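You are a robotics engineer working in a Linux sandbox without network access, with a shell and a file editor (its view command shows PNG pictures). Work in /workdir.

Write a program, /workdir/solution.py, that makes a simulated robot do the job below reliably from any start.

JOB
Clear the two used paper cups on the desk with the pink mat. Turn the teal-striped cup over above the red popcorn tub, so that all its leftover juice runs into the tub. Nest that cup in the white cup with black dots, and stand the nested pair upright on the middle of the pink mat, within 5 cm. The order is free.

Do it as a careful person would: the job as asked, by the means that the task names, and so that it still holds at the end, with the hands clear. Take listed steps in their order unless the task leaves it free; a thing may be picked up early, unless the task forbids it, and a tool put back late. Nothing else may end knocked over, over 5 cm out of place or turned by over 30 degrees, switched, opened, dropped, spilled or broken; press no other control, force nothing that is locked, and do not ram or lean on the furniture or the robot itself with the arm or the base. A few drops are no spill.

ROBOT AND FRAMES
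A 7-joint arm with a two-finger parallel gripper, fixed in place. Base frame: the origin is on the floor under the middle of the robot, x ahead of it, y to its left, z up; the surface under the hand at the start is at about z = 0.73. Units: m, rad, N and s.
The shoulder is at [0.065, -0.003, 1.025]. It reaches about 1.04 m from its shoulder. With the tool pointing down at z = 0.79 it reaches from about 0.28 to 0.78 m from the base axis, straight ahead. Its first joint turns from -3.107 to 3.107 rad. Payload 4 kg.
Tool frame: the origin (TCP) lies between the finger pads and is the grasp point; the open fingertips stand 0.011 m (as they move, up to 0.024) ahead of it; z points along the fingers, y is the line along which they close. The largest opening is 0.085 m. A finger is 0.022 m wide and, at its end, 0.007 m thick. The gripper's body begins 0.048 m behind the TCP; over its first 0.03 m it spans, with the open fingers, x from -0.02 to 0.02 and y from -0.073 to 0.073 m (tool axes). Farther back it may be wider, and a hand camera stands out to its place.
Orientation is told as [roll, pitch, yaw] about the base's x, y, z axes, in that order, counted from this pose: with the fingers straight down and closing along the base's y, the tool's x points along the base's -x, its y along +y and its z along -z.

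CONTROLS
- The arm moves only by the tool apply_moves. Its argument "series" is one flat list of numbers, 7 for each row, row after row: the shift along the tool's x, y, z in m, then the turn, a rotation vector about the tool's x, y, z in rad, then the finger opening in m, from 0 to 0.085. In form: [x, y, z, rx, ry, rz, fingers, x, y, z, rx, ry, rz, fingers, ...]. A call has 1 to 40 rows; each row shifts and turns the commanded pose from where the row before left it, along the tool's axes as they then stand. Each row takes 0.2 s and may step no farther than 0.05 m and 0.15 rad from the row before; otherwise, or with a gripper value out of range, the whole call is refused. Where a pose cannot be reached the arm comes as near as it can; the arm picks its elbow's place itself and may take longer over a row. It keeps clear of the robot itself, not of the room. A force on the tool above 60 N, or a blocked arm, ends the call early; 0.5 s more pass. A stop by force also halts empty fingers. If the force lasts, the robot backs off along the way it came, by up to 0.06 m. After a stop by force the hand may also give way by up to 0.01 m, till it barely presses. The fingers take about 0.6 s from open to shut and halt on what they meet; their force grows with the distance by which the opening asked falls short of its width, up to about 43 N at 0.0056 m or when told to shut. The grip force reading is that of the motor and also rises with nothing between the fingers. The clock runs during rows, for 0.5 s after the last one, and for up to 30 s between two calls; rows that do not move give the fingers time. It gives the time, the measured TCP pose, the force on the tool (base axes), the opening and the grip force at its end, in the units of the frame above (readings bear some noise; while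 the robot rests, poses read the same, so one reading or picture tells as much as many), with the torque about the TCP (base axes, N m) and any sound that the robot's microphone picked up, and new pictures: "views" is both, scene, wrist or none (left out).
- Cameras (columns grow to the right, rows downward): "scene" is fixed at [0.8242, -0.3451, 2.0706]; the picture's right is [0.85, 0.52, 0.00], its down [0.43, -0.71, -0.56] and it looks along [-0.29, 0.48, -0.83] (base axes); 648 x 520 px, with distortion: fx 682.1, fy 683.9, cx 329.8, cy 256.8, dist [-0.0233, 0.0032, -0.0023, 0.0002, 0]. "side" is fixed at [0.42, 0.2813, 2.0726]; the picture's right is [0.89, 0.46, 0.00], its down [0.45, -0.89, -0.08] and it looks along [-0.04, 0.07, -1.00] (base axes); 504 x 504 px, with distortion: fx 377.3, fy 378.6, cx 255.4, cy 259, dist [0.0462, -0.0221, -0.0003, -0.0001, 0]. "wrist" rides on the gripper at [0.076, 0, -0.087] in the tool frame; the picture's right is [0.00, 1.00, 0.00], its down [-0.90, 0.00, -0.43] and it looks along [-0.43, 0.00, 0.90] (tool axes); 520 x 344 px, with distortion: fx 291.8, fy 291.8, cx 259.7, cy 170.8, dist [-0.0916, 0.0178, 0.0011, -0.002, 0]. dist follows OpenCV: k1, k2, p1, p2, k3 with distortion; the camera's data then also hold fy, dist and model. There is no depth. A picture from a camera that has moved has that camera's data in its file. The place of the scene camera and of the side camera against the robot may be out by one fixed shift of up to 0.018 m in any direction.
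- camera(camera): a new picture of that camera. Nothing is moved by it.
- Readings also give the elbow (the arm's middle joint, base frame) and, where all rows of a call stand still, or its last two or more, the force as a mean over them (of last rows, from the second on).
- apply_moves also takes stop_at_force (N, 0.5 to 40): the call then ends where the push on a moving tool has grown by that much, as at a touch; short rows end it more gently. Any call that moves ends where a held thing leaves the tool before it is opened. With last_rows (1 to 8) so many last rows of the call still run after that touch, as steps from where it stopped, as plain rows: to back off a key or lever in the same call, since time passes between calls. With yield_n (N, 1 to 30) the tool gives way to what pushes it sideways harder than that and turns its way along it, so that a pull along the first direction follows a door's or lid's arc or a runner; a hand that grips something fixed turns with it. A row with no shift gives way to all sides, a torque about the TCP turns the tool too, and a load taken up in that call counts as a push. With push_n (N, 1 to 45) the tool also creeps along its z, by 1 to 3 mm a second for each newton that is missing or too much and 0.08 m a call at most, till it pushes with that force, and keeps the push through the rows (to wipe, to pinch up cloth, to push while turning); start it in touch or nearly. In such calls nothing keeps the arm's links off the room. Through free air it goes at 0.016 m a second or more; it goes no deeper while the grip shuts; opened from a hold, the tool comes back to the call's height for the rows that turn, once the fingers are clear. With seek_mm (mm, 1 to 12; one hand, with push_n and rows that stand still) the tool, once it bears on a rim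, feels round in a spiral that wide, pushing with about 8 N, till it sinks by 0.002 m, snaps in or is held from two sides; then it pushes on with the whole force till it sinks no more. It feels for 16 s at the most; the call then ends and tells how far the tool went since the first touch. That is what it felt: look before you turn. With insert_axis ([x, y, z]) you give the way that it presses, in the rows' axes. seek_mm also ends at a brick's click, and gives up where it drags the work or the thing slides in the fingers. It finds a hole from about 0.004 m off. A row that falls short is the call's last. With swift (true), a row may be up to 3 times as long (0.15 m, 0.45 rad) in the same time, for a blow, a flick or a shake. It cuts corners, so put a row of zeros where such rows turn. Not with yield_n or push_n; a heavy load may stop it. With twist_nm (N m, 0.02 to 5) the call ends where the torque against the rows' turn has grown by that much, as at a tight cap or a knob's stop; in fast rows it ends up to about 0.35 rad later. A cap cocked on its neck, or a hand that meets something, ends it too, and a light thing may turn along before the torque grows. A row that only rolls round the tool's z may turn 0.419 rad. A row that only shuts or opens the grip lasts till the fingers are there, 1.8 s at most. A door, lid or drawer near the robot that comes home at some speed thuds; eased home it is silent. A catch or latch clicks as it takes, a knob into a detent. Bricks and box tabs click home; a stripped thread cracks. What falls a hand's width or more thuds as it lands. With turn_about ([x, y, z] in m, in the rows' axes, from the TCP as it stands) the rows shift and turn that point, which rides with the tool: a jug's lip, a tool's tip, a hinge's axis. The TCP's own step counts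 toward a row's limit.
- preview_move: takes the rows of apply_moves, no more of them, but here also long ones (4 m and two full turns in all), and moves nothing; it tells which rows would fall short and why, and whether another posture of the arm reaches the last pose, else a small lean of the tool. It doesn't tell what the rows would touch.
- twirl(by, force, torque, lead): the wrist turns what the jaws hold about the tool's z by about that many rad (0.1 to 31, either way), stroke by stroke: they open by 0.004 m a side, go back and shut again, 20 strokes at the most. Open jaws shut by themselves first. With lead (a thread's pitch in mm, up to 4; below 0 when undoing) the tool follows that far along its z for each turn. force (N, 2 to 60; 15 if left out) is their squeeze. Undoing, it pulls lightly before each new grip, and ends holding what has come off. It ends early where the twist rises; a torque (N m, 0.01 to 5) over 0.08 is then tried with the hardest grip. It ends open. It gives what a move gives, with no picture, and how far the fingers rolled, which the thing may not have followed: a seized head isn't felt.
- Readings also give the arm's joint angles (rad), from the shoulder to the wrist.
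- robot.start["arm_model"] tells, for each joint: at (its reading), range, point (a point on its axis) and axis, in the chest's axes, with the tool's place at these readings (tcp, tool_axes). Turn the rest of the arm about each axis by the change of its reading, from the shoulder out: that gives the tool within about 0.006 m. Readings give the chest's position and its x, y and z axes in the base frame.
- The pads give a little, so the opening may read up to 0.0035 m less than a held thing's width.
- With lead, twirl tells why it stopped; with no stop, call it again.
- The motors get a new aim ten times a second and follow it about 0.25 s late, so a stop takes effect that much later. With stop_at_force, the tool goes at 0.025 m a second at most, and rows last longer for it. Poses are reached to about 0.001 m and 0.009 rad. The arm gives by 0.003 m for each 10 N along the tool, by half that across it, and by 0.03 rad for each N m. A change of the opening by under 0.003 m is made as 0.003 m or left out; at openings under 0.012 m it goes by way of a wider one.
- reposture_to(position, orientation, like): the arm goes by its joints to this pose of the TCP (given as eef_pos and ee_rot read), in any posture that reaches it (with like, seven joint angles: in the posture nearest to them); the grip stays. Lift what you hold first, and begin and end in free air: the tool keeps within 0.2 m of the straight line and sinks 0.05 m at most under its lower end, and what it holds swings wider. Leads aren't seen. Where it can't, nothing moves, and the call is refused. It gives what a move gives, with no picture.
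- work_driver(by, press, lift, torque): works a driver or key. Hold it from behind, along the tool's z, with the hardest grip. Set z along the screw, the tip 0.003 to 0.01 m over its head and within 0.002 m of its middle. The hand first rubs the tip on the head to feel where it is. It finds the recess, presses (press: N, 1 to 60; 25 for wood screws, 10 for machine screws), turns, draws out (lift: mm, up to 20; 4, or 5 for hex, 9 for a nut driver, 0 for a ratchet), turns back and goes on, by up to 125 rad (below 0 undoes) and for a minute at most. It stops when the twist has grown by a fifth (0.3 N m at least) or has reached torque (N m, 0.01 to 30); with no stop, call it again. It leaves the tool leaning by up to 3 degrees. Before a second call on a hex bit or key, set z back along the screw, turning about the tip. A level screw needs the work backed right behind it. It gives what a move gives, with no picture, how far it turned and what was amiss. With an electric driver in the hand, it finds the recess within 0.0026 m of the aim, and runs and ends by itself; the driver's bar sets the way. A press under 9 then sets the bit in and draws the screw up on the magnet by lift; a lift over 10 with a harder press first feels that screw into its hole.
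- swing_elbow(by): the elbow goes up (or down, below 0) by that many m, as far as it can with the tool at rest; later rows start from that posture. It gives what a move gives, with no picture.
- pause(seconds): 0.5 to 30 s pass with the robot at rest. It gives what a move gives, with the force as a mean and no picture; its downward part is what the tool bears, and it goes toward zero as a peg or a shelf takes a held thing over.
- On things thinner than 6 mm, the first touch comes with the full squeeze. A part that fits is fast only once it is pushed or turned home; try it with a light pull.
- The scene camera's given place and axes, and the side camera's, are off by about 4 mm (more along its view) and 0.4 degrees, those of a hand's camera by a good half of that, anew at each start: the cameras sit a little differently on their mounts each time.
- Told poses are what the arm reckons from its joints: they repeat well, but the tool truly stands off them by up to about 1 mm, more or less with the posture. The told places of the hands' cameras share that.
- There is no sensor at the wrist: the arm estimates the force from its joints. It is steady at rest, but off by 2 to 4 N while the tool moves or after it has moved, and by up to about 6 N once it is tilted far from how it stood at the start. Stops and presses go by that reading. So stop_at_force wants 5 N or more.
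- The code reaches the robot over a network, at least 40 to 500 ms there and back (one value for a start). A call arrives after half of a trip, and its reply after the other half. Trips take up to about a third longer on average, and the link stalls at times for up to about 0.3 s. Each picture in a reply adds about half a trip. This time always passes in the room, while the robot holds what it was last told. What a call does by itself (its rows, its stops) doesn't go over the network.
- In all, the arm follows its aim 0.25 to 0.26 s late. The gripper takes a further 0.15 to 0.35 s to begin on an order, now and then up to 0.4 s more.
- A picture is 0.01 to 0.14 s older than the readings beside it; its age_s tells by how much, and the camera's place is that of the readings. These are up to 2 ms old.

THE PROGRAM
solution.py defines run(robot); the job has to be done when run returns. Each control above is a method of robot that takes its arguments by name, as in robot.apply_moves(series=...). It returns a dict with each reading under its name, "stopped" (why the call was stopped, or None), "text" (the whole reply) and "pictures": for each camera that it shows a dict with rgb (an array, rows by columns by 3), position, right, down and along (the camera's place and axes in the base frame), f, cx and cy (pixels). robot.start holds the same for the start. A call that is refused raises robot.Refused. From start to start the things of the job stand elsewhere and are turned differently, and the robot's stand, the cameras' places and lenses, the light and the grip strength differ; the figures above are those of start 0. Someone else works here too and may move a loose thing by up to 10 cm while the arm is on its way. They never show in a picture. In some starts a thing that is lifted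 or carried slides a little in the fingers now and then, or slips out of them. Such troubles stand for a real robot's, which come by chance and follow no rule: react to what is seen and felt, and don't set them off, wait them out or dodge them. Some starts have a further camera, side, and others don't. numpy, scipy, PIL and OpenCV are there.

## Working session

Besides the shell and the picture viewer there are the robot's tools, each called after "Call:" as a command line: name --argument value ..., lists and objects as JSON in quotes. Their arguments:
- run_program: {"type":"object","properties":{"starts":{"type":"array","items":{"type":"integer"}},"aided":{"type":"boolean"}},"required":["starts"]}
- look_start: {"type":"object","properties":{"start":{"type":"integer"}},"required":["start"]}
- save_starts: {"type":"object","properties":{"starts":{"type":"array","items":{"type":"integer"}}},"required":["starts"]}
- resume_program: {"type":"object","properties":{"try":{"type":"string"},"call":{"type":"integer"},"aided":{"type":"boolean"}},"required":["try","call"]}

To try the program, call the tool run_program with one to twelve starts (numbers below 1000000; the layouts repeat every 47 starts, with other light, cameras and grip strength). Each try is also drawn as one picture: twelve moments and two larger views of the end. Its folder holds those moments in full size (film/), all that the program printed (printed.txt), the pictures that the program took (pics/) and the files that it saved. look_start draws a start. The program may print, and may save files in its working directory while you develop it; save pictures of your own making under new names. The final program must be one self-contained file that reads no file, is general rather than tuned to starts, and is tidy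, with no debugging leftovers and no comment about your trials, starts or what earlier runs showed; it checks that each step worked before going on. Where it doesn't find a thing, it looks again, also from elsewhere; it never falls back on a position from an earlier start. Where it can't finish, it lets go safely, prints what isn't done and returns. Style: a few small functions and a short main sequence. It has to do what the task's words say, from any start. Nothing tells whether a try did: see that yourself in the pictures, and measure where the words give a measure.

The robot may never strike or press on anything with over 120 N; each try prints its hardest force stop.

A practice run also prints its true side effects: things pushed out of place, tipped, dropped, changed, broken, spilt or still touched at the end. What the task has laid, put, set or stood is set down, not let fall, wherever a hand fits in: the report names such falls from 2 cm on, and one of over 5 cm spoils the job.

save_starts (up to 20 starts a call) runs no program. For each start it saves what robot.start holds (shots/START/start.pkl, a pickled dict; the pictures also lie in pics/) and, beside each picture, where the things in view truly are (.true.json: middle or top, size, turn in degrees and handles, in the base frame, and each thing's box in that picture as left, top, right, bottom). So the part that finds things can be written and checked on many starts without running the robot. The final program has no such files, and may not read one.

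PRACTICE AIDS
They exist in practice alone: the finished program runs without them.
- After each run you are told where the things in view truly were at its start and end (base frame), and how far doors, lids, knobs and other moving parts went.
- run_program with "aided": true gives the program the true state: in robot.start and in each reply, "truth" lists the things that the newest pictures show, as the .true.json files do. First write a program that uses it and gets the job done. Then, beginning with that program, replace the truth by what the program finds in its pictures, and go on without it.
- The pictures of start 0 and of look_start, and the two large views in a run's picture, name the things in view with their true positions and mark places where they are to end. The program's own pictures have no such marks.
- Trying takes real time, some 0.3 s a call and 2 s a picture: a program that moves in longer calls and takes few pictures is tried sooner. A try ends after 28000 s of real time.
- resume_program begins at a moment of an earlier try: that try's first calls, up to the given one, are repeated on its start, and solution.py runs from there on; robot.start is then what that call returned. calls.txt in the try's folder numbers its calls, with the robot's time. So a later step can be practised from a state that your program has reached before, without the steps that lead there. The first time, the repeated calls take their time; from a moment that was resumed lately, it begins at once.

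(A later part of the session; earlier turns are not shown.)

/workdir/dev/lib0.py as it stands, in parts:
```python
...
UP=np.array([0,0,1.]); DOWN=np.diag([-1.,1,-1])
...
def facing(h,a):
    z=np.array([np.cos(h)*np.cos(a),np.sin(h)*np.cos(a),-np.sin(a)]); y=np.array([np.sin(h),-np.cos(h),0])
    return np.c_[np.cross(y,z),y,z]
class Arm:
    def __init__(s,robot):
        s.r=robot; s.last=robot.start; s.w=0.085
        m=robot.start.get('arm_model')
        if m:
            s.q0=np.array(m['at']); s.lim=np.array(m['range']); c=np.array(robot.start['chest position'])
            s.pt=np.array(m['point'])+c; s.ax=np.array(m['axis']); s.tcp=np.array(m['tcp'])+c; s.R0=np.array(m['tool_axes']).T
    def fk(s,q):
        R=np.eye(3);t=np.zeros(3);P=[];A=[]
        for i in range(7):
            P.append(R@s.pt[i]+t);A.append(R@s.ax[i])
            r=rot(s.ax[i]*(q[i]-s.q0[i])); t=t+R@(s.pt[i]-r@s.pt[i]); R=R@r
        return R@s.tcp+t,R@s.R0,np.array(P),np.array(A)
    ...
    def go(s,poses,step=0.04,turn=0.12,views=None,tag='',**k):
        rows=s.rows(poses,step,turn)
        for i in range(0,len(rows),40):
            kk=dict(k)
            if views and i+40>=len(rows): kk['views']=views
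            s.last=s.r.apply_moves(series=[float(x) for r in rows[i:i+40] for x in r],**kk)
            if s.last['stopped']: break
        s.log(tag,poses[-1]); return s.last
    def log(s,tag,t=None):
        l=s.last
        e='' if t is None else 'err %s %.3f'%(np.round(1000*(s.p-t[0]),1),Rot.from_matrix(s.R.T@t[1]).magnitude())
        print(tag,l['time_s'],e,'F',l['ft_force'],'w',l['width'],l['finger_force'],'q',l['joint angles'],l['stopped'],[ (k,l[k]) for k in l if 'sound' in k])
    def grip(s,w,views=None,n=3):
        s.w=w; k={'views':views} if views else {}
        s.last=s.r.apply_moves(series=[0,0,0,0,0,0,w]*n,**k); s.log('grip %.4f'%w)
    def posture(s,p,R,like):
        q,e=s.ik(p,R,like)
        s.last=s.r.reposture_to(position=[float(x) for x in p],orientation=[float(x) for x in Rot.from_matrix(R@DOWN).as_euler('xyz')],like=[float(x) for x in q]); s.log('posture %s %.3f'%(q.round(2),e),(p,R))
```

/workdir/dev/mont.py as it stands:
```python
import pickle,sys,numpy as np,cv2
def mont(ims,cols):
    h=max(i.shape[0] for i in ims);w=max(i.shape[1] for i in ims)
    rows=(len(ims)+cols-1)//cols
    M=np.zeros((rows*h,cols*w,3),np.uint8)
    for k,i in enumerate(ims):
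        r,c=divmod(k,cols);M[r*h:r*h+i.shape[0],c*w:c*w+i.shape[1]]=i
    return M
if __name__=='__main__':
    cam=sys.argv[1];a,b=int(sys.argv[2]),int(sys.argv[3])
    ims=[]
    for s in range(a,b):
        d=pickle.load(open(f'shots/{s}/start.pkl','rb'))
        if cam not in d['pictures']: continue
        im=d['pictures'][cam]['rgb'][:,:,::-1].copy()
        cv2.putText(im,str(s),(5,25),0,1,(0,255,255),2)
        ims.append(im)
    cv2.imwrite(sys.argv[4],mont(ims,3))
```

```bash
cd /workdir; ls runs/002_start0 runs/002_start0/*; python3 -c "
import pickle,sys,numpy as np
sys.path.insert(0,'dev')
from lib0 import *
class R: pass
for s in range(20):
    d=pickle.load(open(f'shots/{s}/start.pkl','rb'))
    r=R();r.start=d;a=Arm(r)
    print(s,d['joint angles'],d['elbow'],d['chest position'])
p,Rr,P,A=a.fk(np.zeros(7));print(p.round(3),Rr.round(2),P.round(3),A.round(2),sep='\n')
"
```

```text
runs/002_start0/calls.txt
runs/002_start0/film.png
runs/002_start0/printed.txt
runs/002_start0/solution.py

runs/002_start0:
calls.txt
film
film.png
pics
printed.txt
solution.py

runs/002_start0/film:
00_0s.png
01_0s.png
02_0s.png
03_0s.png
04_0s.png
05_0s.png
06_0s.png
07_0s.png
08_0s.png
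09_0s.png
10_0s.png
11_0s.png

runs/002_start0/pics:
000_scene.json
000_scene.png
000_side.json
000_side.png
000_wrist.json
000_wrist.png
0 [1.007, 0.271, 0.002, 1.396, 0.0, 1.477, 2.136] [0.124, 0.0919, 1.4301] [0.0, -0.0001, 1.0248]
1 [0.243, 0.023, -0.206, 1.545, 0.005, 1.574, 2.695] [0.069, -0.0031, 1.445] [0.0001, 0.0001, 1.0248]
2 [1.955, -0.429, 1.248, 1.384, 0.426, 1.873, 2.536] [0.1332, -0.154, 1.4101] [0.0001, 0.0001, 1.0248]
3 [1.998, -0.412, 1.26, 1.421, 0.405, 1.833, 2.489] [0.136, -0.144, 1.4129] [-0.0, -0.0, 1.0248]
4 [-2.136, -0.508, -1.213, 1.468, -0.492, 1.831, -2.311] [0.1639, 0.182, 1.3891] [-0.0, -0.0001, 1.0247]
5 [-2.154, -0.578, -1.182, 1.571, -0.543, 1.78, -2.227] [0.1808, 0.201, 1.3738] [-0.0001, 0.0001, 1.0247]
6 [1.901, -0.436, 1.25, 1.541, 0.417, 1.731, 2.527] [0.125, -0.16, 1.4089] [0.0001, -0.0003, 1.0249]
7 [0.902, 0.26, 0.03, 1.337, -0.009, 1.545, 2.269] [0.1309, 0.0819, 1.4311] [0.0001, -0.0, 1.0247]
8 [2.103, -0.372, 1.309, 1.333, 0.374, 1.881, 2.445] [0.143, -0.1221, 1.419] [-0.0002, 0.0001, 1.0249]
9 [-0.019, 0.3, -0.73, 1.436, 0.199, 1.48, 2.435] [0.1799, -0.009, 1.4282] [0.0001, 0.0001, 1.0248]
10 [1.443, 0.126, -0.007, 1.578, 0.0, 1.438, 1.691] [0.0722, 0.0521, 1.442] [0.0002, 0.0002, 1.0248]
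11 [1.311, 0.11, -0.017, 1.597, 0.002, 1.435, 1.812] [0.077, 0.0429, 1.4429] [0.0001, 0.0, 1.0248]
12 [0.958, 0.187, -0.002, 1.435, 0.0, 1.52, 2.178] [0.109, 0.061, 1.4378] [-0.0001, 0.0001, 1.0246]
13 [0.323, 0.244, -0.328, 1.365, 0.079, 1.545, 2.498] [0.1558, 0.0259, 1.4342] [0.0, -0.0, 1.0246]
14 [1.353, 0.115, -0.021, 1.59, 0.002, 1.436, 1.768] [0.0758, 0.046, 1.4429] [0.0, 0.0001, 1.0248]
15 [0.86, 0.061, 0.0, 1.321, 0.0, 1.758, 2.281] [0.081, 0.0161, 1.445] [0.0, -0.0001, 1.0246]
16 [2.15, -0.553, 1.576, 1.424, 0.564, 1.693, 2.637] [0.1881, -0.174, 1.3859] [-0.0001, -0.0, 1.025]
17 [1.407, 0.127, 0.002, 1.251, 0.0, 1.763, 1.737] [0.074, 0.0521, 1.442] [-0.0001, 0.0001, 1.0249]
18 [0.031, 0.017, 0.22, 1.33, -0.003, 1.792, -2.953] [0.0691, -0.005, 1.4451] [-0.0001, -0.0, 1.0248]
19 [1.918, -0.44, 1.241, 1.471, 0.426, 1.798, 2.532] [0.128, -0.16, 1.4082] [0.0, -0.0, 1.0248]
[6.000e-02 1.000e-03 2.069e+00]
[[-1. -0.  0.]
 [ 0. -1. -0.]
 [ 0. -0.  1.]]
[[ 6.000e-02  0.000e+00  8.960e-01]
 [ 6.000e-02 -5.000e-03  1.025e+00]
 [ 6.000e-02 -1.200e-02  1.235e+00]
 [ 6.000e-02 -5.000e-03  1.446e+00]
 [ 6.000e-02  1.000e-03  1.654e+00]
 [ 6.000e-02  1.000e-03  1.760e+00]
 [ 6.000e-02  1.000e-03  1.927e+00]]
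[[ 0.  0.  1.]
 [ 0.  1.  0.]
 [-0.  0. -1.]
 [ 0.  1.  0.]
 [-0. -0. -1.]
 [ 0.  1.  0.]
 [-0.  0. -1.]]
```

```bash
cd /workdir; cat >> dev/lib0.py <<'E'
def joints(p,R):
    U,F=0.4208,0.3143
    d=p-0.309*R[:,2]-np.array([0.06,0,1.025])
    c=(d@d-U*U-F*F)/(2*U*F); q4=np.arccos(np.clip(c,-1,1)); q1=np.arctan2(d[1],d[0])
    q2=np.arctan2(np.hypot(d[0],d[1]),d[2])-np.arctan2(F*np.sin(q4),U+F*np.cos(q4))
    M=Rot.from_euler('ZY',[q1,q2+q4]).as_matrix().T@R@np.diag([-1,-1,1])
    a,b,c=Rot.from_matrix(M).as_euler('ZYZ')
    if abs(a)>np.pi/2: a,b,c=a-np.pi*np.sign(a),-b,c-np.pi*np.sign(c)
    return np.array([q1,q2,0,q4,-a,b,-c])
E
cat dev/lib0.py > solution.py; cat >> solution.py <<'E'
def run(robot):
    a=Arm(robot); T=robot.start['truth']
    teal,tub,dot,mat=[np.array(t['centre']) for t in T[:4]]
    h=np.radians(-12); R=facing(h,np.radians(30)); f=np.array([np.cos(h),np.sin(h),0])
    g=np.r_[teal[:2],0.792]
    p=g-0.1*f+0.12*UP
    a.posture(p,R,joints(p,R))
    a.go([(p,R)],views='both')
    print(a.last['text'])
    a.go([(g-0.08*R[:,2],R)],views='both')
    a.go([(g,R)],step=0.015,views='both')
    for w in (0.079,0.076,0.073,0.070,0.067):
        a.grip(w,views='wrist')
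    a.go([(g+0.05*UP,R)],step=0.015,views='both')
    print(a.last['text'])
    a.go([(g+0.2*UP,R)],views='both')
    print(a.last['truth'][0])
E
```

```text
(no output)
```

Call:
run_program --starts '[0]' --aided true

```text
start 0: the program ran to its end; ended at 31 s after 11 calls; force stops 0; side effects: none; picture: runs/003_start0/film.png
truly, at the start (base frame, m): treat cup middle [0.553, 0.295, 0.765], turned 139.0 degrees; popcorn tub middle [0.544, 0.071, 0.785], turned 32.0 degrees; treat cup middle [0.693, 0.51, 0.765], turned 59.0 degrees; pink desk mat middle [0.216, 0.654, 0.731], turned 47.0 degrees
truly, at the end (base frame, m): treat cup middle [0.559, 0.294, 0.765], turned 143.0 degrees; popcorn tub middle [0.544, 0.071, 0.785], turned 32.0 degrees; treat cup middle [0.693, 0.51, 0.765], turned 59.0 degrees; pink desk mat middle [0.216, 0.654, 0.731], turned 47.0 degrees
 [-0.4  0.6 -0.5] 0.003 F [1.3, 2.0, 3.6] w 0.0851 0.1 q [1.222, 0.677, -0.005, 2.033, 1.454, 1.044, -2.639] None []
time_s: 15.5
eef_pos: [0.4548, 0.3164, 0.9115]
ee_rot: [0.004, 1.046, 2.937]
ft_force: [1.3, 2.0, 3.6]
moment: [-0.13, 0.33, 0.02]
width: 0.0851
finger_force: 0.1
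joint angles: [1.222, 0.677, -0.005, 2.033, 1.454, 1.044, -2.639]
elbow: [0.1549, 0.246, 1.353]
joints allow a turn about the tool's z of: [0.349, -5.585]
chest position: [0.0, -0.0001, 1.0248]
chest axes: [[1.0, 0.0, 0.0], [0.0, 1.0, 0.0], [0.0, 0.0, 1.0]]
 16.9 err [ 0.8  0.1 -0.2] 0.006 F [0.8, 2.0, 3.4] w 0.0851 0.1 q [1.176, 0.887, 0.038, 2.016, 1.63, 0.99, -2.871] None []
 18.9 err [-0.4  0.1 -0.3] 0.006 F [-0.5, -0.5, 2.0] w 0.0851 0.1 q [1.047, 0.995, 0.086, 1.929, 1.787, 0.913, -2.906] None []
grip 0.0790 20.7  F [-0.4, -0.3, 2.1] w 0.0794 0.1 q [1.047, 0.993, 0.086, 1.929, 1.789, 0.913, -2.908] None []
grip 0.0760 22.5  F [-0.5, -0.3, 2.1] w 0.0762 0.1 q [1.047, 0.993, 0.086, 1.93, 1.789, 0.913, -2.908] None []
grip 0.0730 23.8  F [-0.8, -0.5, 2.2] w 0.0736 0.8 q [1.047, 0.993, 0.086, 1.93, 1.789, 0.913, -2.908] None []
grip 0.0700 25.5  F [0.1, 2.3, 2.1] w 0.0717 1.9 q [1.047, 0.993, 0.086, 1.932, 1.791, 0.913, -2.909] stopped in row 3: the held thing left the tool; the commanded pose is now the measured one []
grip 0.0670 27.6  F [1.4, 2.4, 2.1] w 0.072 13.8 q [1.047, 0.993, 0.084, 1.929, 1.787, 0.915, -2.906] stopped in row 3: the held thing left the tool; the commanded pose is now the measured one []
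 29.0 err [ 0.1 -0.4 -0.5] 0.005 F [0.7, 1.7, 0.8] w 0.0672 0.0 q [1.038, 0.871, 0.077, 1.951, 1.726, 0.902, -2.779] stopped in row 4: the held thing left the tool; the commanded pose is now the measured one []
time_s: 29.0
eef_pos: [0.5531, 0.2946, 0.8415]
ee_rot: [0.007, 1.044, 2.937]
ft_force: [0.7, 1.7, 0.8]
moment: [-0.45, -0.08, -0.12]
width: 0.0672
finger_force: 0.0
joint angles: [1.038, 0.871, 0.077, 1.951, 1.726, 0.902, -2.779]
elbow: [0.228, 0.2748, 1.2961]
joints allow a turn about the tool's z of: [0.175, -5.76]
chest position: [0.0, -0.0001, 1.0248]
chest axes: [[1.0, 0.0, 0.0], [0.0, 1.0, 0.0], [0.0, 0.0, 1.0]]
stopped in row 4: the held thing left the tool; the commanded pose is now the measured one
 30.8 err [ 0.4 -0.6  0. ] 0.001 F [0.8, 1.6, 0.1] w 0.0672 0.1 q [1.012, 0.538, 0.037, 1.895, 1.456, 0.927, -2.295] None []
{'name': 'treat cup', 'centre': [0.559, 0.294, 0.765], 'size': [0.076, 0.074, 0.07], 'yaw': 143.0, 'tilt': 0, 'foot_top_z': [0.73, 0.8]}
```

```bash
cd /workdir; cat runs/003_start0/calls.txt | cut -c1-200; ls runs/003_start0/pics/*.png; cat > dev/pm.py <<'E'
import sys,glob,cv2
sys.path.insert(0,'/workdir/dev')
from mont import mont
fs=[]
for a in sys.argv[3:]: fs+=sorted(glob.glob(a))
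ims=[]
for f in fs:
    im=cv2.imread(f); cv2.putText(im,f.split('/')[-1][:-4],(5,20),0,.6,(0,255,255),2); ims.append(im)
M=mont(ims,int(sys.argv[1])); s=float(sys.argv[2])
cv2.imwrite('/workdir/dev/m.png',cv2.resize(M,None,fx=s,fy=s,interpolation=cv2.INTER_AREA))
E
python3 dev/pm.py 3 1 'runs/003_start0/pics/*wrist.png'
```

```text
1 14.6 s reposture_to
2 15.5 s apply_moves
3 16.9 s apply_moves
4 18.9 s apply_moves
5 20.7 s apply_moves
6 22.5 s apply_moves
7 23.8 s apply_moves
8 25.5 s apply_moves
9 27.6 s apply_moves
10 29.0 s apply_moves
11 30.8 s apply_moves
runs/003_start0/pics/000_scene.png
runs/003_start0/pics/000_side.png
runs/003_start0/pics/000_wrist.png
runs/003_start0/pics/003_scene.png
runs/003_start0/pics/003_wrist.png
runs/003_start0/pics/004_scene.png
runs/003_start0/pics/004_wrist.png
runs/003_start0/pics/005_scene.png
runs/003_start0/pics/005_wrist.png
runs/003_start0/pics/006_wrist.png
runs/003_start0/pics/007_wrist.png
runs/003_start0/pics/008_wrist.png
runs/003_start0/pics/009_wrist.png
runs/003_start0/pics/011_wrist.png
runs/003_start0/pics/012_scene.png
runs/003_start0/pics/012_wrist.png
runs/003_start0/pics/013_scene.png
runs/003_start0/pics/013_wrist.png
```

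View /workdir/dev/m.png

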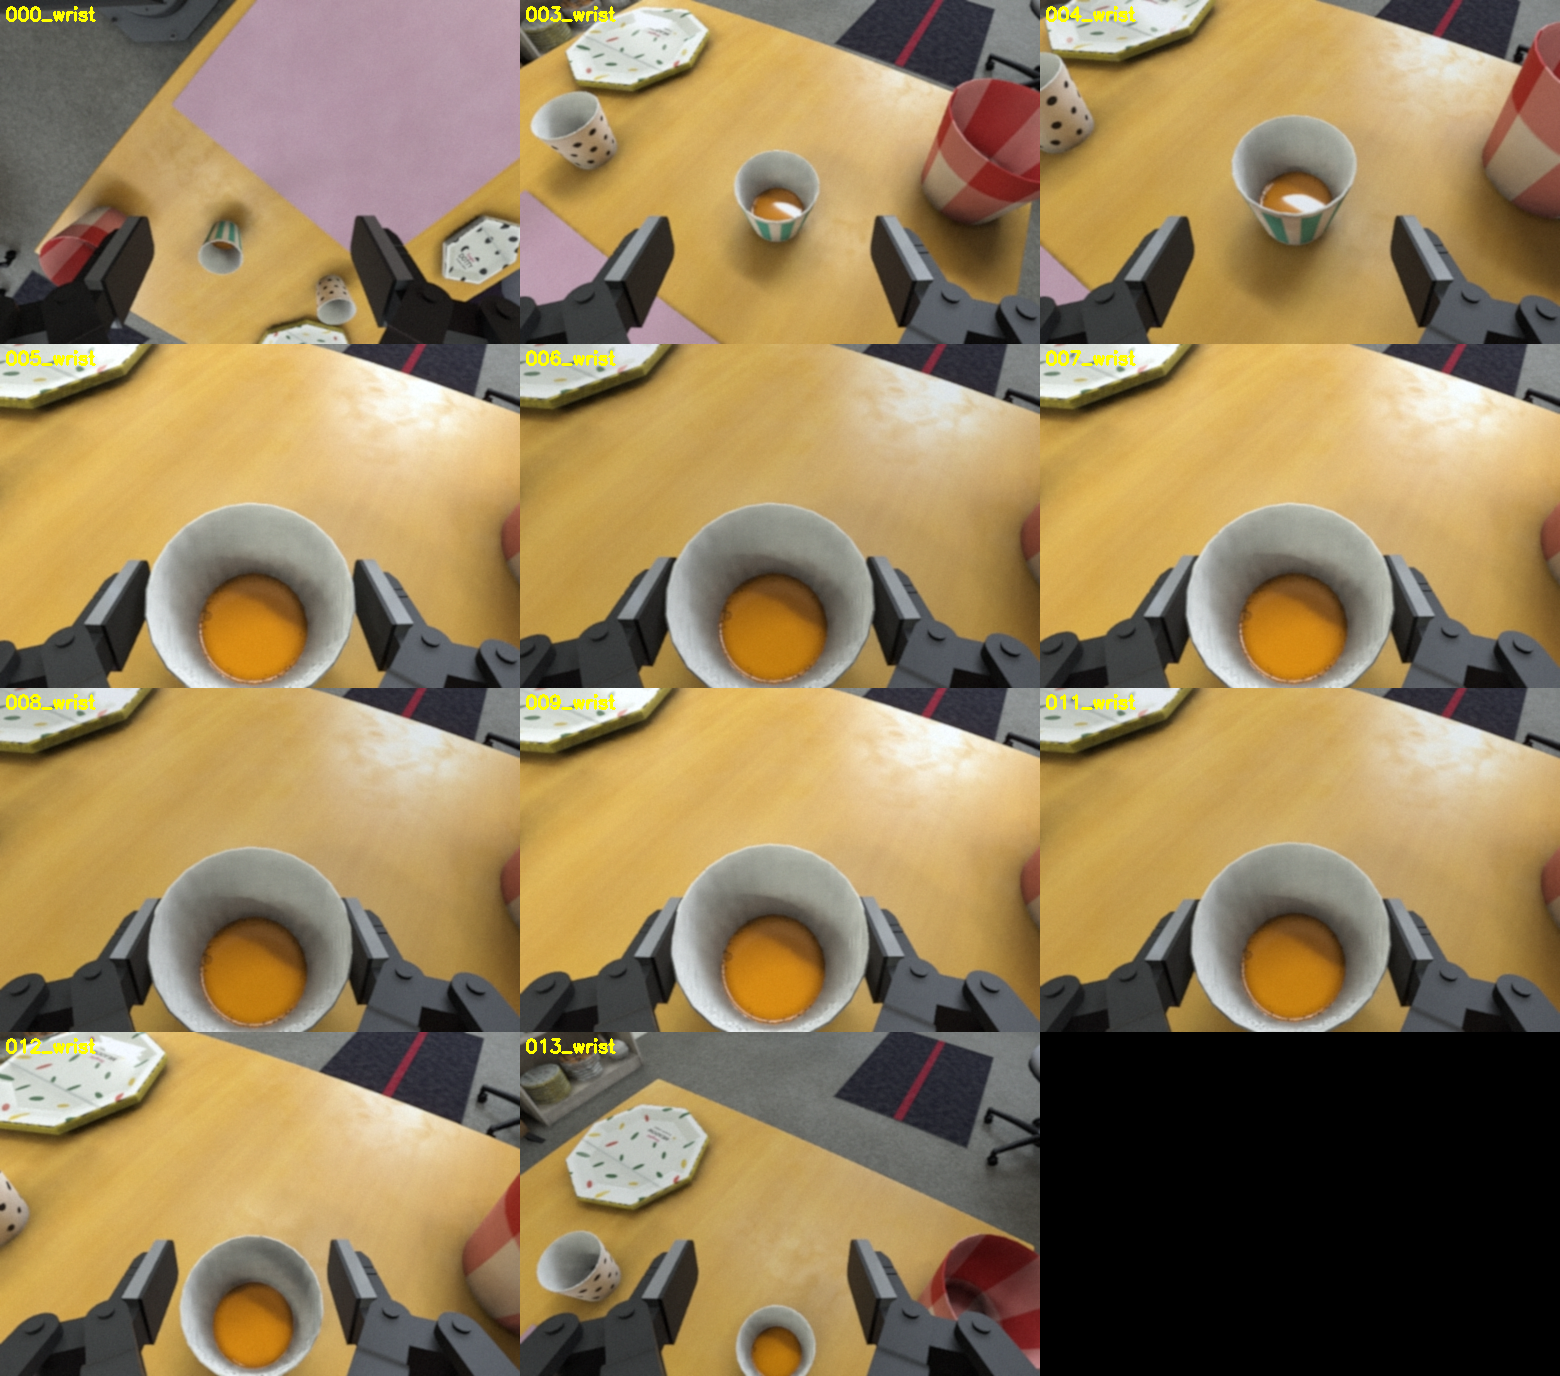

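```bash
cd /workdir; sed -i 's/if abs(a)>np.pi\/2: a,b,c/if abs(c)>np.pi\/2: a,b,c/' dev/lib0.py
sed -i "s/,'q',l\['joint angles'\],l\['stopped'\]/,'q',np.round(l['joint angles'],1).tolist() if s.showq else '',(l['stopped'] or '')[:45]/; s/^class Arm:/class Arm:\n    showq=True/" dev/lib0.py
cat dev/lib0.py > solution.py; cat >> solution.py <<'E'
def run(robot):
    a=Arm(robot); T=robot.start['truth']
    teal,tub,dot,mat=[np.array(t['centre']) for t in T[:4]]
    h=np.radians(-12); R=facing(h,np.radians(30)); f=np.array([np.cos(h),np.sin(h),0])
    g=np.r_[teal[:2],0.792]
    p=g-0.1*f+0.12*UP
    a.posture(p,R,joints(p,R)); a.showq=False; log=a.log
    for d,fw,w in [(0.008,0.0,0.064),(0.008,0.008,0.064),(0.004,0.008,0.064),(0.02,0.006,0.060),(0.008,0.008,0.069)]:
        a.log=lambda *k:None
        a.go([(g-0.06*R[:,2],R)],views='wrist')
        c=np.array(a.last['truth'][0]['centre']); g=np.r_[c[:2],0.8-d]+fw*f
        print('== d',d,'fw',fw,'w',w,c)
        a.go([(g,R)],step=0.015); a.log=log
        a.grip(w,n=6); a.grip(w,n=4)
        a.go([(g+0.015*UP,R)],step=0.004,views='wrist'); t=a.last['truth'][0]; print(t['centre'],t['yaw'],t['tilt'])
        a.grip(w,n=10); t=a.last['truth'][0]; print(t['centre'],t['yaw'],t['tilt'])
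        a.log=lambda *k:None
        a.go([(g,R)],step=0.004); a.grip(0.085,n=5)
E
```

```text
(no output)
```

Call:
run_program --starts '[0]' --aided true

```text
start 0: the program ran to its end; ended at 83 s after 41 calls; force stops 0; side effects: none; picture: runs/004_start0/film.png
truly, at the start (base frame, m): treat cup middle [0.553, 0.295, 0.765], turned 139.0 degrees; popcorn tub middle [0.544, 0.071, 0.785], turned 32.0 degrees; treat cup middle [0.693, 0.51, 0.765], turned 59.0 degrees; pink desk mat middle [0.216, 0.654, 0.731], turned 47.0 degrees
truly, at the end (base frame, m): treat cup middle [0.575, 0.291, 0.765], turned 143.0 degrees; popcorn tub middle [0.544, 0.071, 0.785], turned 32.0 degrees; treat cup middle [0.693, 0.51, 0.765], turned 59.0 degrees; pink desk mat middle [0.216, 0.654, 0.731], turned 47.0 degrees; plate pack middle [0.919, 0.466, 0.74], turned 45.0 degrees
posture [ 1.22  0.68  0.    2.04 -1.69 -1.04  0.5 ] 0.000 9.2 err [-0.3 -0.2 -0.1] 0.002 F [1.7, 2.0, 3.0] w 0.0851 0.1 q [1.2, 0.7, 0.0, 2.0, -1.7, -1.0, 0.5]  []
== d 0.008 fw 0.0 w 0.064 [0.553 0.295 0.765]
grip 0.0640 14.6  F [-1.2, 1.3, 2.4] w 0.0646 7.7 q  stopped in row 6: the held thing left the too []
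grip 0.0640 15.8  F [-1.0, 2.2, 3.0] w 0.0675 22.8 q  stopped in row 4: the held thing left the too []
 17.2 err [ 0.2  0.2 -0.5] 0.006 F [1.8, 1.3, 1.5] w 0.0685 16.5 q  stopped in row 4: the held thing left the too []
[0.559, 0.294, 0.767] 142.0 1
grip 0.0640 20.3  F [1.9, 1.4, 2.1] w 0.0688 3.1 q  stopped in row 10: the held thing left the to []
[0.56, 0.294, 0.765] 142.0 0
== d 0.008 fw 0.008 w 0.064 [0.562 0.293 0.765]
grip 0.0640 29.4  F [-0.3, 1.3, 1.4] w 0.0669 22.9 q  stopped in row 6: the held thing left the too []
grip 0.0640 30.9  F [-0.8, 1.8, 1.8] w 0.0643 11.5 q   []
 32.3 err [ 0.4 -0.1  0.6] 0.004 F [-0.6, 0.5, 0.0] w 0.0643 11.5 q   []
[0.566, 0.292, 0.78] 142.0 0
grip 0.0640 35.0  F [-0.6, 0.6, 0.0] w 0.0643 11.0 q   []
[0.565, 0.292, 0.78] 142.0 0
== d 0.004 fw 0.008 w 0.064 [0.565 0.292 0.765]
grip 0.0640 44.1  F [0.6, 1.8, 3.8] w 0.0666 15.4 q  stopped in row 6: the held thing left the too []
grip 0.0640 46.4  F [-0.8, 1.2, 3.0] w 0.0646 10.2 q   []
 47.4 err [ 0.6  0.4 -7. ] 0.005 F [0.3, -0.9, -0.5] w 0.0672 19.1 q  stopped in row 3: the held thing left the too []
[0.57, 0.291, 0.77] 142.0 0
grip 0.0640 50.5  F [-0.8, 0.3, 2.2] w 0.0656 2.5 q  stopped in row 10: the held thing left the to []
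[0.572, 0.291, 0.765] 142.0 0
== d 0.02 fw 0.006 w 0.06 [0.572 0.291 0.765]
grip 0.0600 59.7  F [-0.9, 1.8, 5.5] w 0.0634 14.7 q   []
grip 0.0600 61.2  F [-1.1, 0.7, 6.2] w 0.0634 14.4 q   []
 62.7 err [ 0.1  0.  -1.7] 0.006 F [-1.1, 1.2, 3.2] w 0.0627 14.4 q   []
[0.574, 0.29, 0.777] 142.0 0
grip 0.0600 65.4  F [-1.0, 1.3, 3.0] w 0.0627 13.9 q   []
[0.574, 0.29, 0.776] 142.0 0
== d 0.008 fw 0.008 w 0.069 [0.574 0.29  0.765]
grip 0.0690 74.1  F [-1.7, 0.9, 5.9] w 0.0701 3.5 q   []
grip 0.0690 75.5  F [-1.5, 1.1, 6.0] w 0.0701 3.4 q   []
 77.0 err [ 0.2 -0.5 -0.5] 0.003 F [0.2, 1.3, 0.8] w 0.0701 2.6 q   []
[0.575, 0.289, 0.779] 143.0 0
grip 0.0690 79.7  F [0.2, 1.4, 0.7] w 0.0701 3.4 q   []
[0.575, 0.289, 0.779] 143.0 0
```

```bash
cd /workdir; cat runs/004_start0/printed.txt | head -30
```

```text
posture [ 1.22  0.68  0.    2.04 -1.69 -1.04  0.5 ] 0.000 9.2 err [-0.3 -0.2 -0.1] 0.002 F [1.7, 2.0, 3.0] w 0.0851 0.1 q [1.2, 0.7, 0.0, 2.0, -1.7, -1.0, 0.5]  []
== d 0.008 fw 0.0 w 0.064 [0.553 0.295 0.765]
grip 0.0640 14.6  F [-1.2, 1.3, 2.4] w 0.0646 7.7 q  stopped in row 6: the held thing left the too []
grip 0.0640 15.8  F [-1.0, 2.2, 3.0] w 0.0675 22.8 q  stopped in row 4: the held thing left the too []
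 17.2 err [ 0.2  0.2 -0.5] 0.006 F [1.8, 1.3, 1.5] w 0.0685 16.5 q  stopped in row 4: the held thing left the too []
[0.559, 0.294, 0.767] 142.0 1
grip 0.0640 20.3  F [1.9, 1.4, 2.1] w 0.0688 3.1 q  stopped in row 10: the held thing left the to []
[0.56, 0.294, 0.765] 142.0 0
== d 0.008 fw 0.008 w 0.064 [0.562 0.293 0.765]
grip 0.0640 29.4  F [-0.3, 1.3, 1.4] w 0.0669 22.9 q  stopped in row 6: the held thing left the too []
grip 0.0640 30.9  F [-0.8, 1.8, 1.8] w 0.0643 11.5 q   []
 32.3 err [ 0.4 -0.1  0.6] 0.004 F [-0.6, 0.5, 0.0] w 0.0643 11.5 q   []
[0.566, 0.292, 0.78] 142.0 0
grip 0.0640 35.0  F [-0.6, 0.6, 0.0] w 0.0643 11.0 q   []
[0.565, 0.292, 0.78] 142.0 0
== d 0.004 fw 0.008 w 0.064 [0.565 0.292 0.765]
grip 0.0640 44.1  F [0.6, 1.8, 3.8] w 0.0666 15.4 q  stopped in row 6: the held thing left the too []
grip 0.0640 46.4  F [-0.8, 1.2, 3.0] w 0.0646 10.2 q   []
 47.4 err [ 0.6  0.4 -7. ] 0.005 F [0.3, -0.9, -0.5] w 0.0672 19.1 q  stopped in row 3: the held thing left the too []
[0.57, 0.291, 0.77] 142.0 0
grip 0.0640 50.5  F [-0.8, 0.3, 2.2] w 0.0656 2.5 q  stopped in row 10: the held thing left the to []
[0.572, 0.291, 0.765] 142.0 0
== d 0.02 fw 0.006 w 0.06 [0.572 0.291 0.765]
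grip 0.0600 59.7  F [-0.9, 1.8, 5.5] w 0.0634 14.7 q   []
grip 0.0600 61.2  F [-1.1, 0.7, 6.2] w 0.0634 14.4 q   []
 62.7 err [ 0.1  0.  -1.7] 0.006 F [-1.1, 1.2, 3.2] w 0.0627 14.4 q   []
[0.574, 0.29, 0.777] 142.0 0
grip 0.0600 65.4  F [-1.0, 1.3, 3.0] w 0.0627 13.9 q   []
[0.574, 0.29, 0.776] 142.0 0
== d 0.008 fw 0.008 w 0.069 [0.574 0.29  0.765]
```

```bash
cd /workdir; ls runs/004_start0/pics/*wrist.png; python3 dev/pm.py 3 0.9 runs/004_start0/pics/0{06,14,22,30,38}_wrist.png runs/004_start0/pics/0{07,15,23,31,39}_wrist.png
```

```text
runs/004_start0/pics/000_wrist.png
runs/004_start0/pics/003_wrist.png
runs/004_start0/pics/008_wrist.png
runs/004_start0/pics/013_wrist.png
runs/004_start0/pics/019_wrist.png
runs/004_start0/pics/024_wrist.png
runs/004_start0/pics/029_wrist.png
runs/004_start0/pics/035_wrist.png
runs/004_start0/pics/040_wrist.png
runs/004_start0/pics/045_wrist.png
runs/004_start0/pics/051_wrist.pngTraceback (most recent call last):
  File "/workdir/dev/pm.py", line 9, in <module>
    M=mont(ims,int(sys.argv[1])); s=float(sys.argv[2])
  File "/workdir/dev/mont.py", line 3, in mont
    h=max(i.shape[0] for i in ims);w=max(i.shape[1] for i in ims)
ValueError: max() iterable argument is empty
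```

```bash
cd /workdir; python3 dev/pm.py 2 1 runs/004_start0/pics/0{19,29,40,51}_wrist.png
```

```text
(no output)
```

View /workdir/dev/m.png

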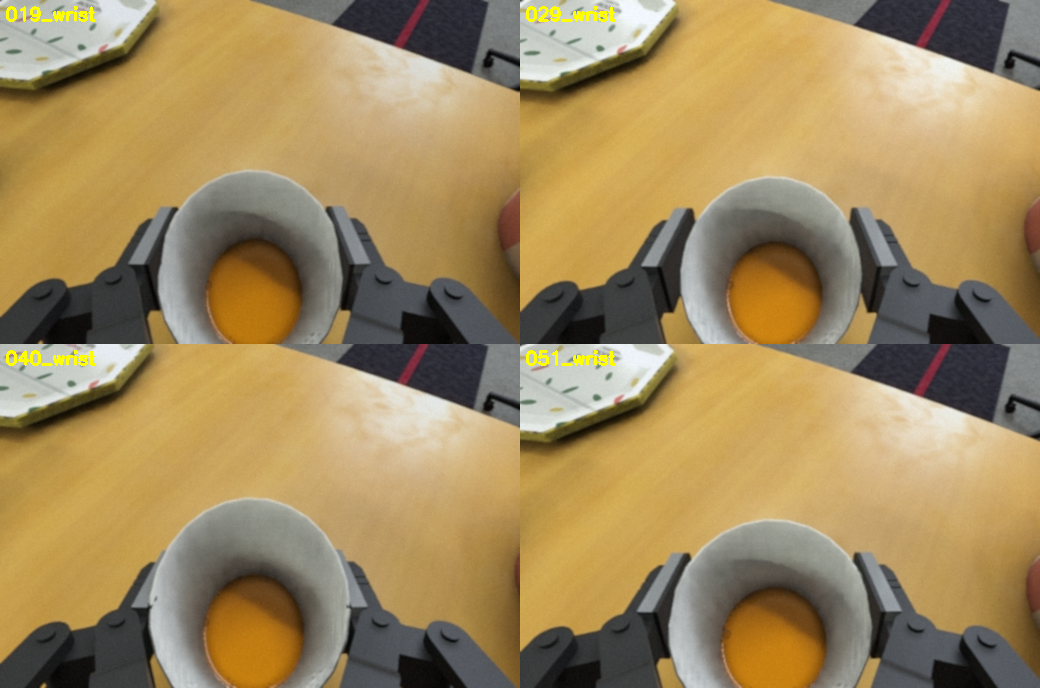

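```bash
cd /workdir; cat dev/lib0.py > solution.py; cat >> solution.py <<'E'
def run(robot):
    a=Arm(robot); T=robot.start['truth']
    teal,tub,dot,mat=[np.array(t['centre']) for t in T[:4]]
    h=np.radians(-12); R=facing(h,np.radians(30)); f=np.array([np.cos(h),np.sin(h),0])
    g=np.r_[teal[:2],0.792]
    p=g-0.1*f+0.12*UP
    a.posture(p,R,joints(p,R)); a.showq=False; a.log=lambda *k:None
    for d,fw in [(0.004,0.008),(0.008,0.008),(0.008,0.014),(0.012,0.008),(0.016,0.008),(0.022,0.008),(0.030,0.008)]:
        a.go([(g-0.06*R[:,2],R)],views='wrist')
        c=np.array(a.last['truth'][0]['centre']); g=np.r_[c[:2],0.8-d]+fw*f
        print('== d',d,'fw',fw,c,a.last['truth'][0]['yaw'])
        a.go([(g,R)],step=0.015)
        for w in np.array([0.0735,0.0704,0.0673,0.0642,0.0611])-0.25*max(0,d-0.012):
            s='%.4f:'%w
            for k in range(4):
                a.grip(w,n=3 if k==0 else 1); l=a.last
                s+=' %.1f/%.1f%s'%(1000*l['width'],l['finger_force'],'!' if l['stopped'] else '')
            print(s)
        a.grip(0.085,n=5)
E
```

```text
(no output)
```

Call:
run_program --starts '[0]' --aided true

```text
start 0: the program ran to its end; ended at 206 s after 162 calls; force stops 0; side effects: none; picture: runs/005_start0/film.png
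truly, at the start (base frame, m): treat cup middle [0.553, 0.295, 0.765], turned 139.0 degrees; popcorn tub middle [0.544, 0.071, 0.785], turned 32.0 degrees; treat cup middle [0.693, 0.51, 0.765], turned 59.0 degrees; pink desk mat middle [0.216, 0.654, 0.731], turned 47.0 degrees
truly, at the end (base frame, m): treat cup middle [0.61, 0.28, 0.765], turned 140.0 degrees; popcorn tub middle [0.544, 0.071, 0.785], turned 32.0 degrees; treat cup middle [0.693, 0.51, 0.765], turned 59.0 degrees; pink desk mat middle [0.216, 0.654, 0.731], turned 47.0 degrees; plate pack middle [0.919, 0.466, 0.74], turned 45.0 degrees
posture [ 1.22  0.68  0.    2.04 -1.69 -1.04  0.5 ] 0.000 9.2 err [ 0.1  0.1 -0.3] 0.004 F [0.1, 0.8, 3.0] w 0.0851 0.1 q [1.2, 0.7, 0.0, 2.0, -1.7, -1.0, 0.5]  []
== d 0.004 fw 0.008 [0.553 0.295 0.765] 139.0
0.0735: 74.2/0.0 74.2/0.1 74.2/0.3 74.2/0.2
0.0704: 71.7/1.9! 71.7/2.5 71.7/2.2 71.7/2.2
0.0673: 67.5/6.7 67.5/7.4 67.5/7.0 67.5/7.0
0.0642: 73.6/2.2! 70.1/3.5! 70.4/24.8! 61.1/25.2
0.0611: 64.0/13.1 64.0/12.8 64.0/12.4 64.0/12.9
== d 0.008 fw 0.008 [0.561 0.294 0.765] 141.0
0.0735: 73.9/0.0 73.9/0.0 73.9/0.0 73.9/0.2
0.0704: 70.7/3.2 71.0/2.8 71.0/2.7 71.0/3.0
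0.0673: 68.8/4.4! 68.8/4.5 68.8/4.1 68.8/4.4
0.0642: 67.5/6.8 67.2/10.5! 66.9/17.0! 65.9/8.3
0.0611: 64.0/11.9 64.0/12.0 64.0/12.0 64.0/12.4
== d 0.008 fw 0.014 [0.57  0.292 0.765] 142.0
0.0735: 74.2/0.0 74.2/0.1 74.2/0.1 74.2/0.0
0.0704: 70.7/2.0 71.0/2.2 71.0/2.4 71.0/2.4
0.0673: 68.8/4.5! 68.8/4.8 68.8/4.1 68.8/4.3
0.0642: 66.6/7.1 66.6/7.8 66.6/7.1 66.6/7.1
0.0611: 64.0/23.7 65.9/11.5 60.5/0.9 63.4/16.4
== d 0.012 fw 0.008 [0.577 0.29  0.765] 142.0
0.0735: 74.2/0.0 74.2/0.0 74.2/0.1 74.2/0.1
0.0704: 70.7/1.4 70.7/1.4 70.7/1.7 70.7/1.6
0.0673: 67.2/4.9 67.2/5.4 67.2/5.0 67.2/5.3
0.0642: 71.0/2.9! 65.6/8.8! 65.6/6.9 65.6/6.7
0.0611: 62.4/14.9! 62.7/14.7 65.6/15.6! 65.3/23.8
== d 0.016 fw 0.008 [0.586 0.287 0.765] 142.0
0.0725: 72.3/0.0 72.3/0.0 72.3/0.0 72.3/0.1
0.0694: 69.4/3.5 69.4/2.6 69.4/2.3 69.4/2.7
0.0663: 67.5/4.7! 67.5/3.8 67.5/4.1 67.5/4.5
0.0632: 64.3/8.5 65.3/7.7 65.3/7.0 65.3/6.8
0.0601: 67.2/26.9! 58.2/27.5 61.4/13.5 62.4/11.4
== d 0.022 fw 0.008 [0.591 0.285 0.765] 142.0
0.0710: 71.0/0.1 71.0/0.1 71.0/0.0 71.0/0.1
0.0679: 69.1/0.4! 69.1/1.3 69.1/0.8 68.8/2.3
0.0648: 66.6/3.3! 66.6/4.6 66.6/4.3 66.6/3.8
0.0617: 64.0/7.3 64.0/7.3 64.0/7.1 64.0/7.0
0.0586: 61.4/12.4 61.4/12.2 61.4/12.8 61.4/12.5
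== d 0.03 fw 0.008 [0.597 0.283 0.765] 141.0
0.0690: 69.1/0.1 69.1/0.4 69.1/0.5 69.1/0.5
0.0659: 65.6/3.0 65.6/2.5 65.6/2.3 65.6/1.9
0.0628: 65.3/2.3! 63.4/5.3 63.4/6.0 63.4/5.2
0.0597: 61.1/9.0 64.6/22.0! 61.4/7.8 62.1/7.6
0.0566: 66.6/0.1! 58.2/14.8 66.9/0.2! 59.5/11.2
```

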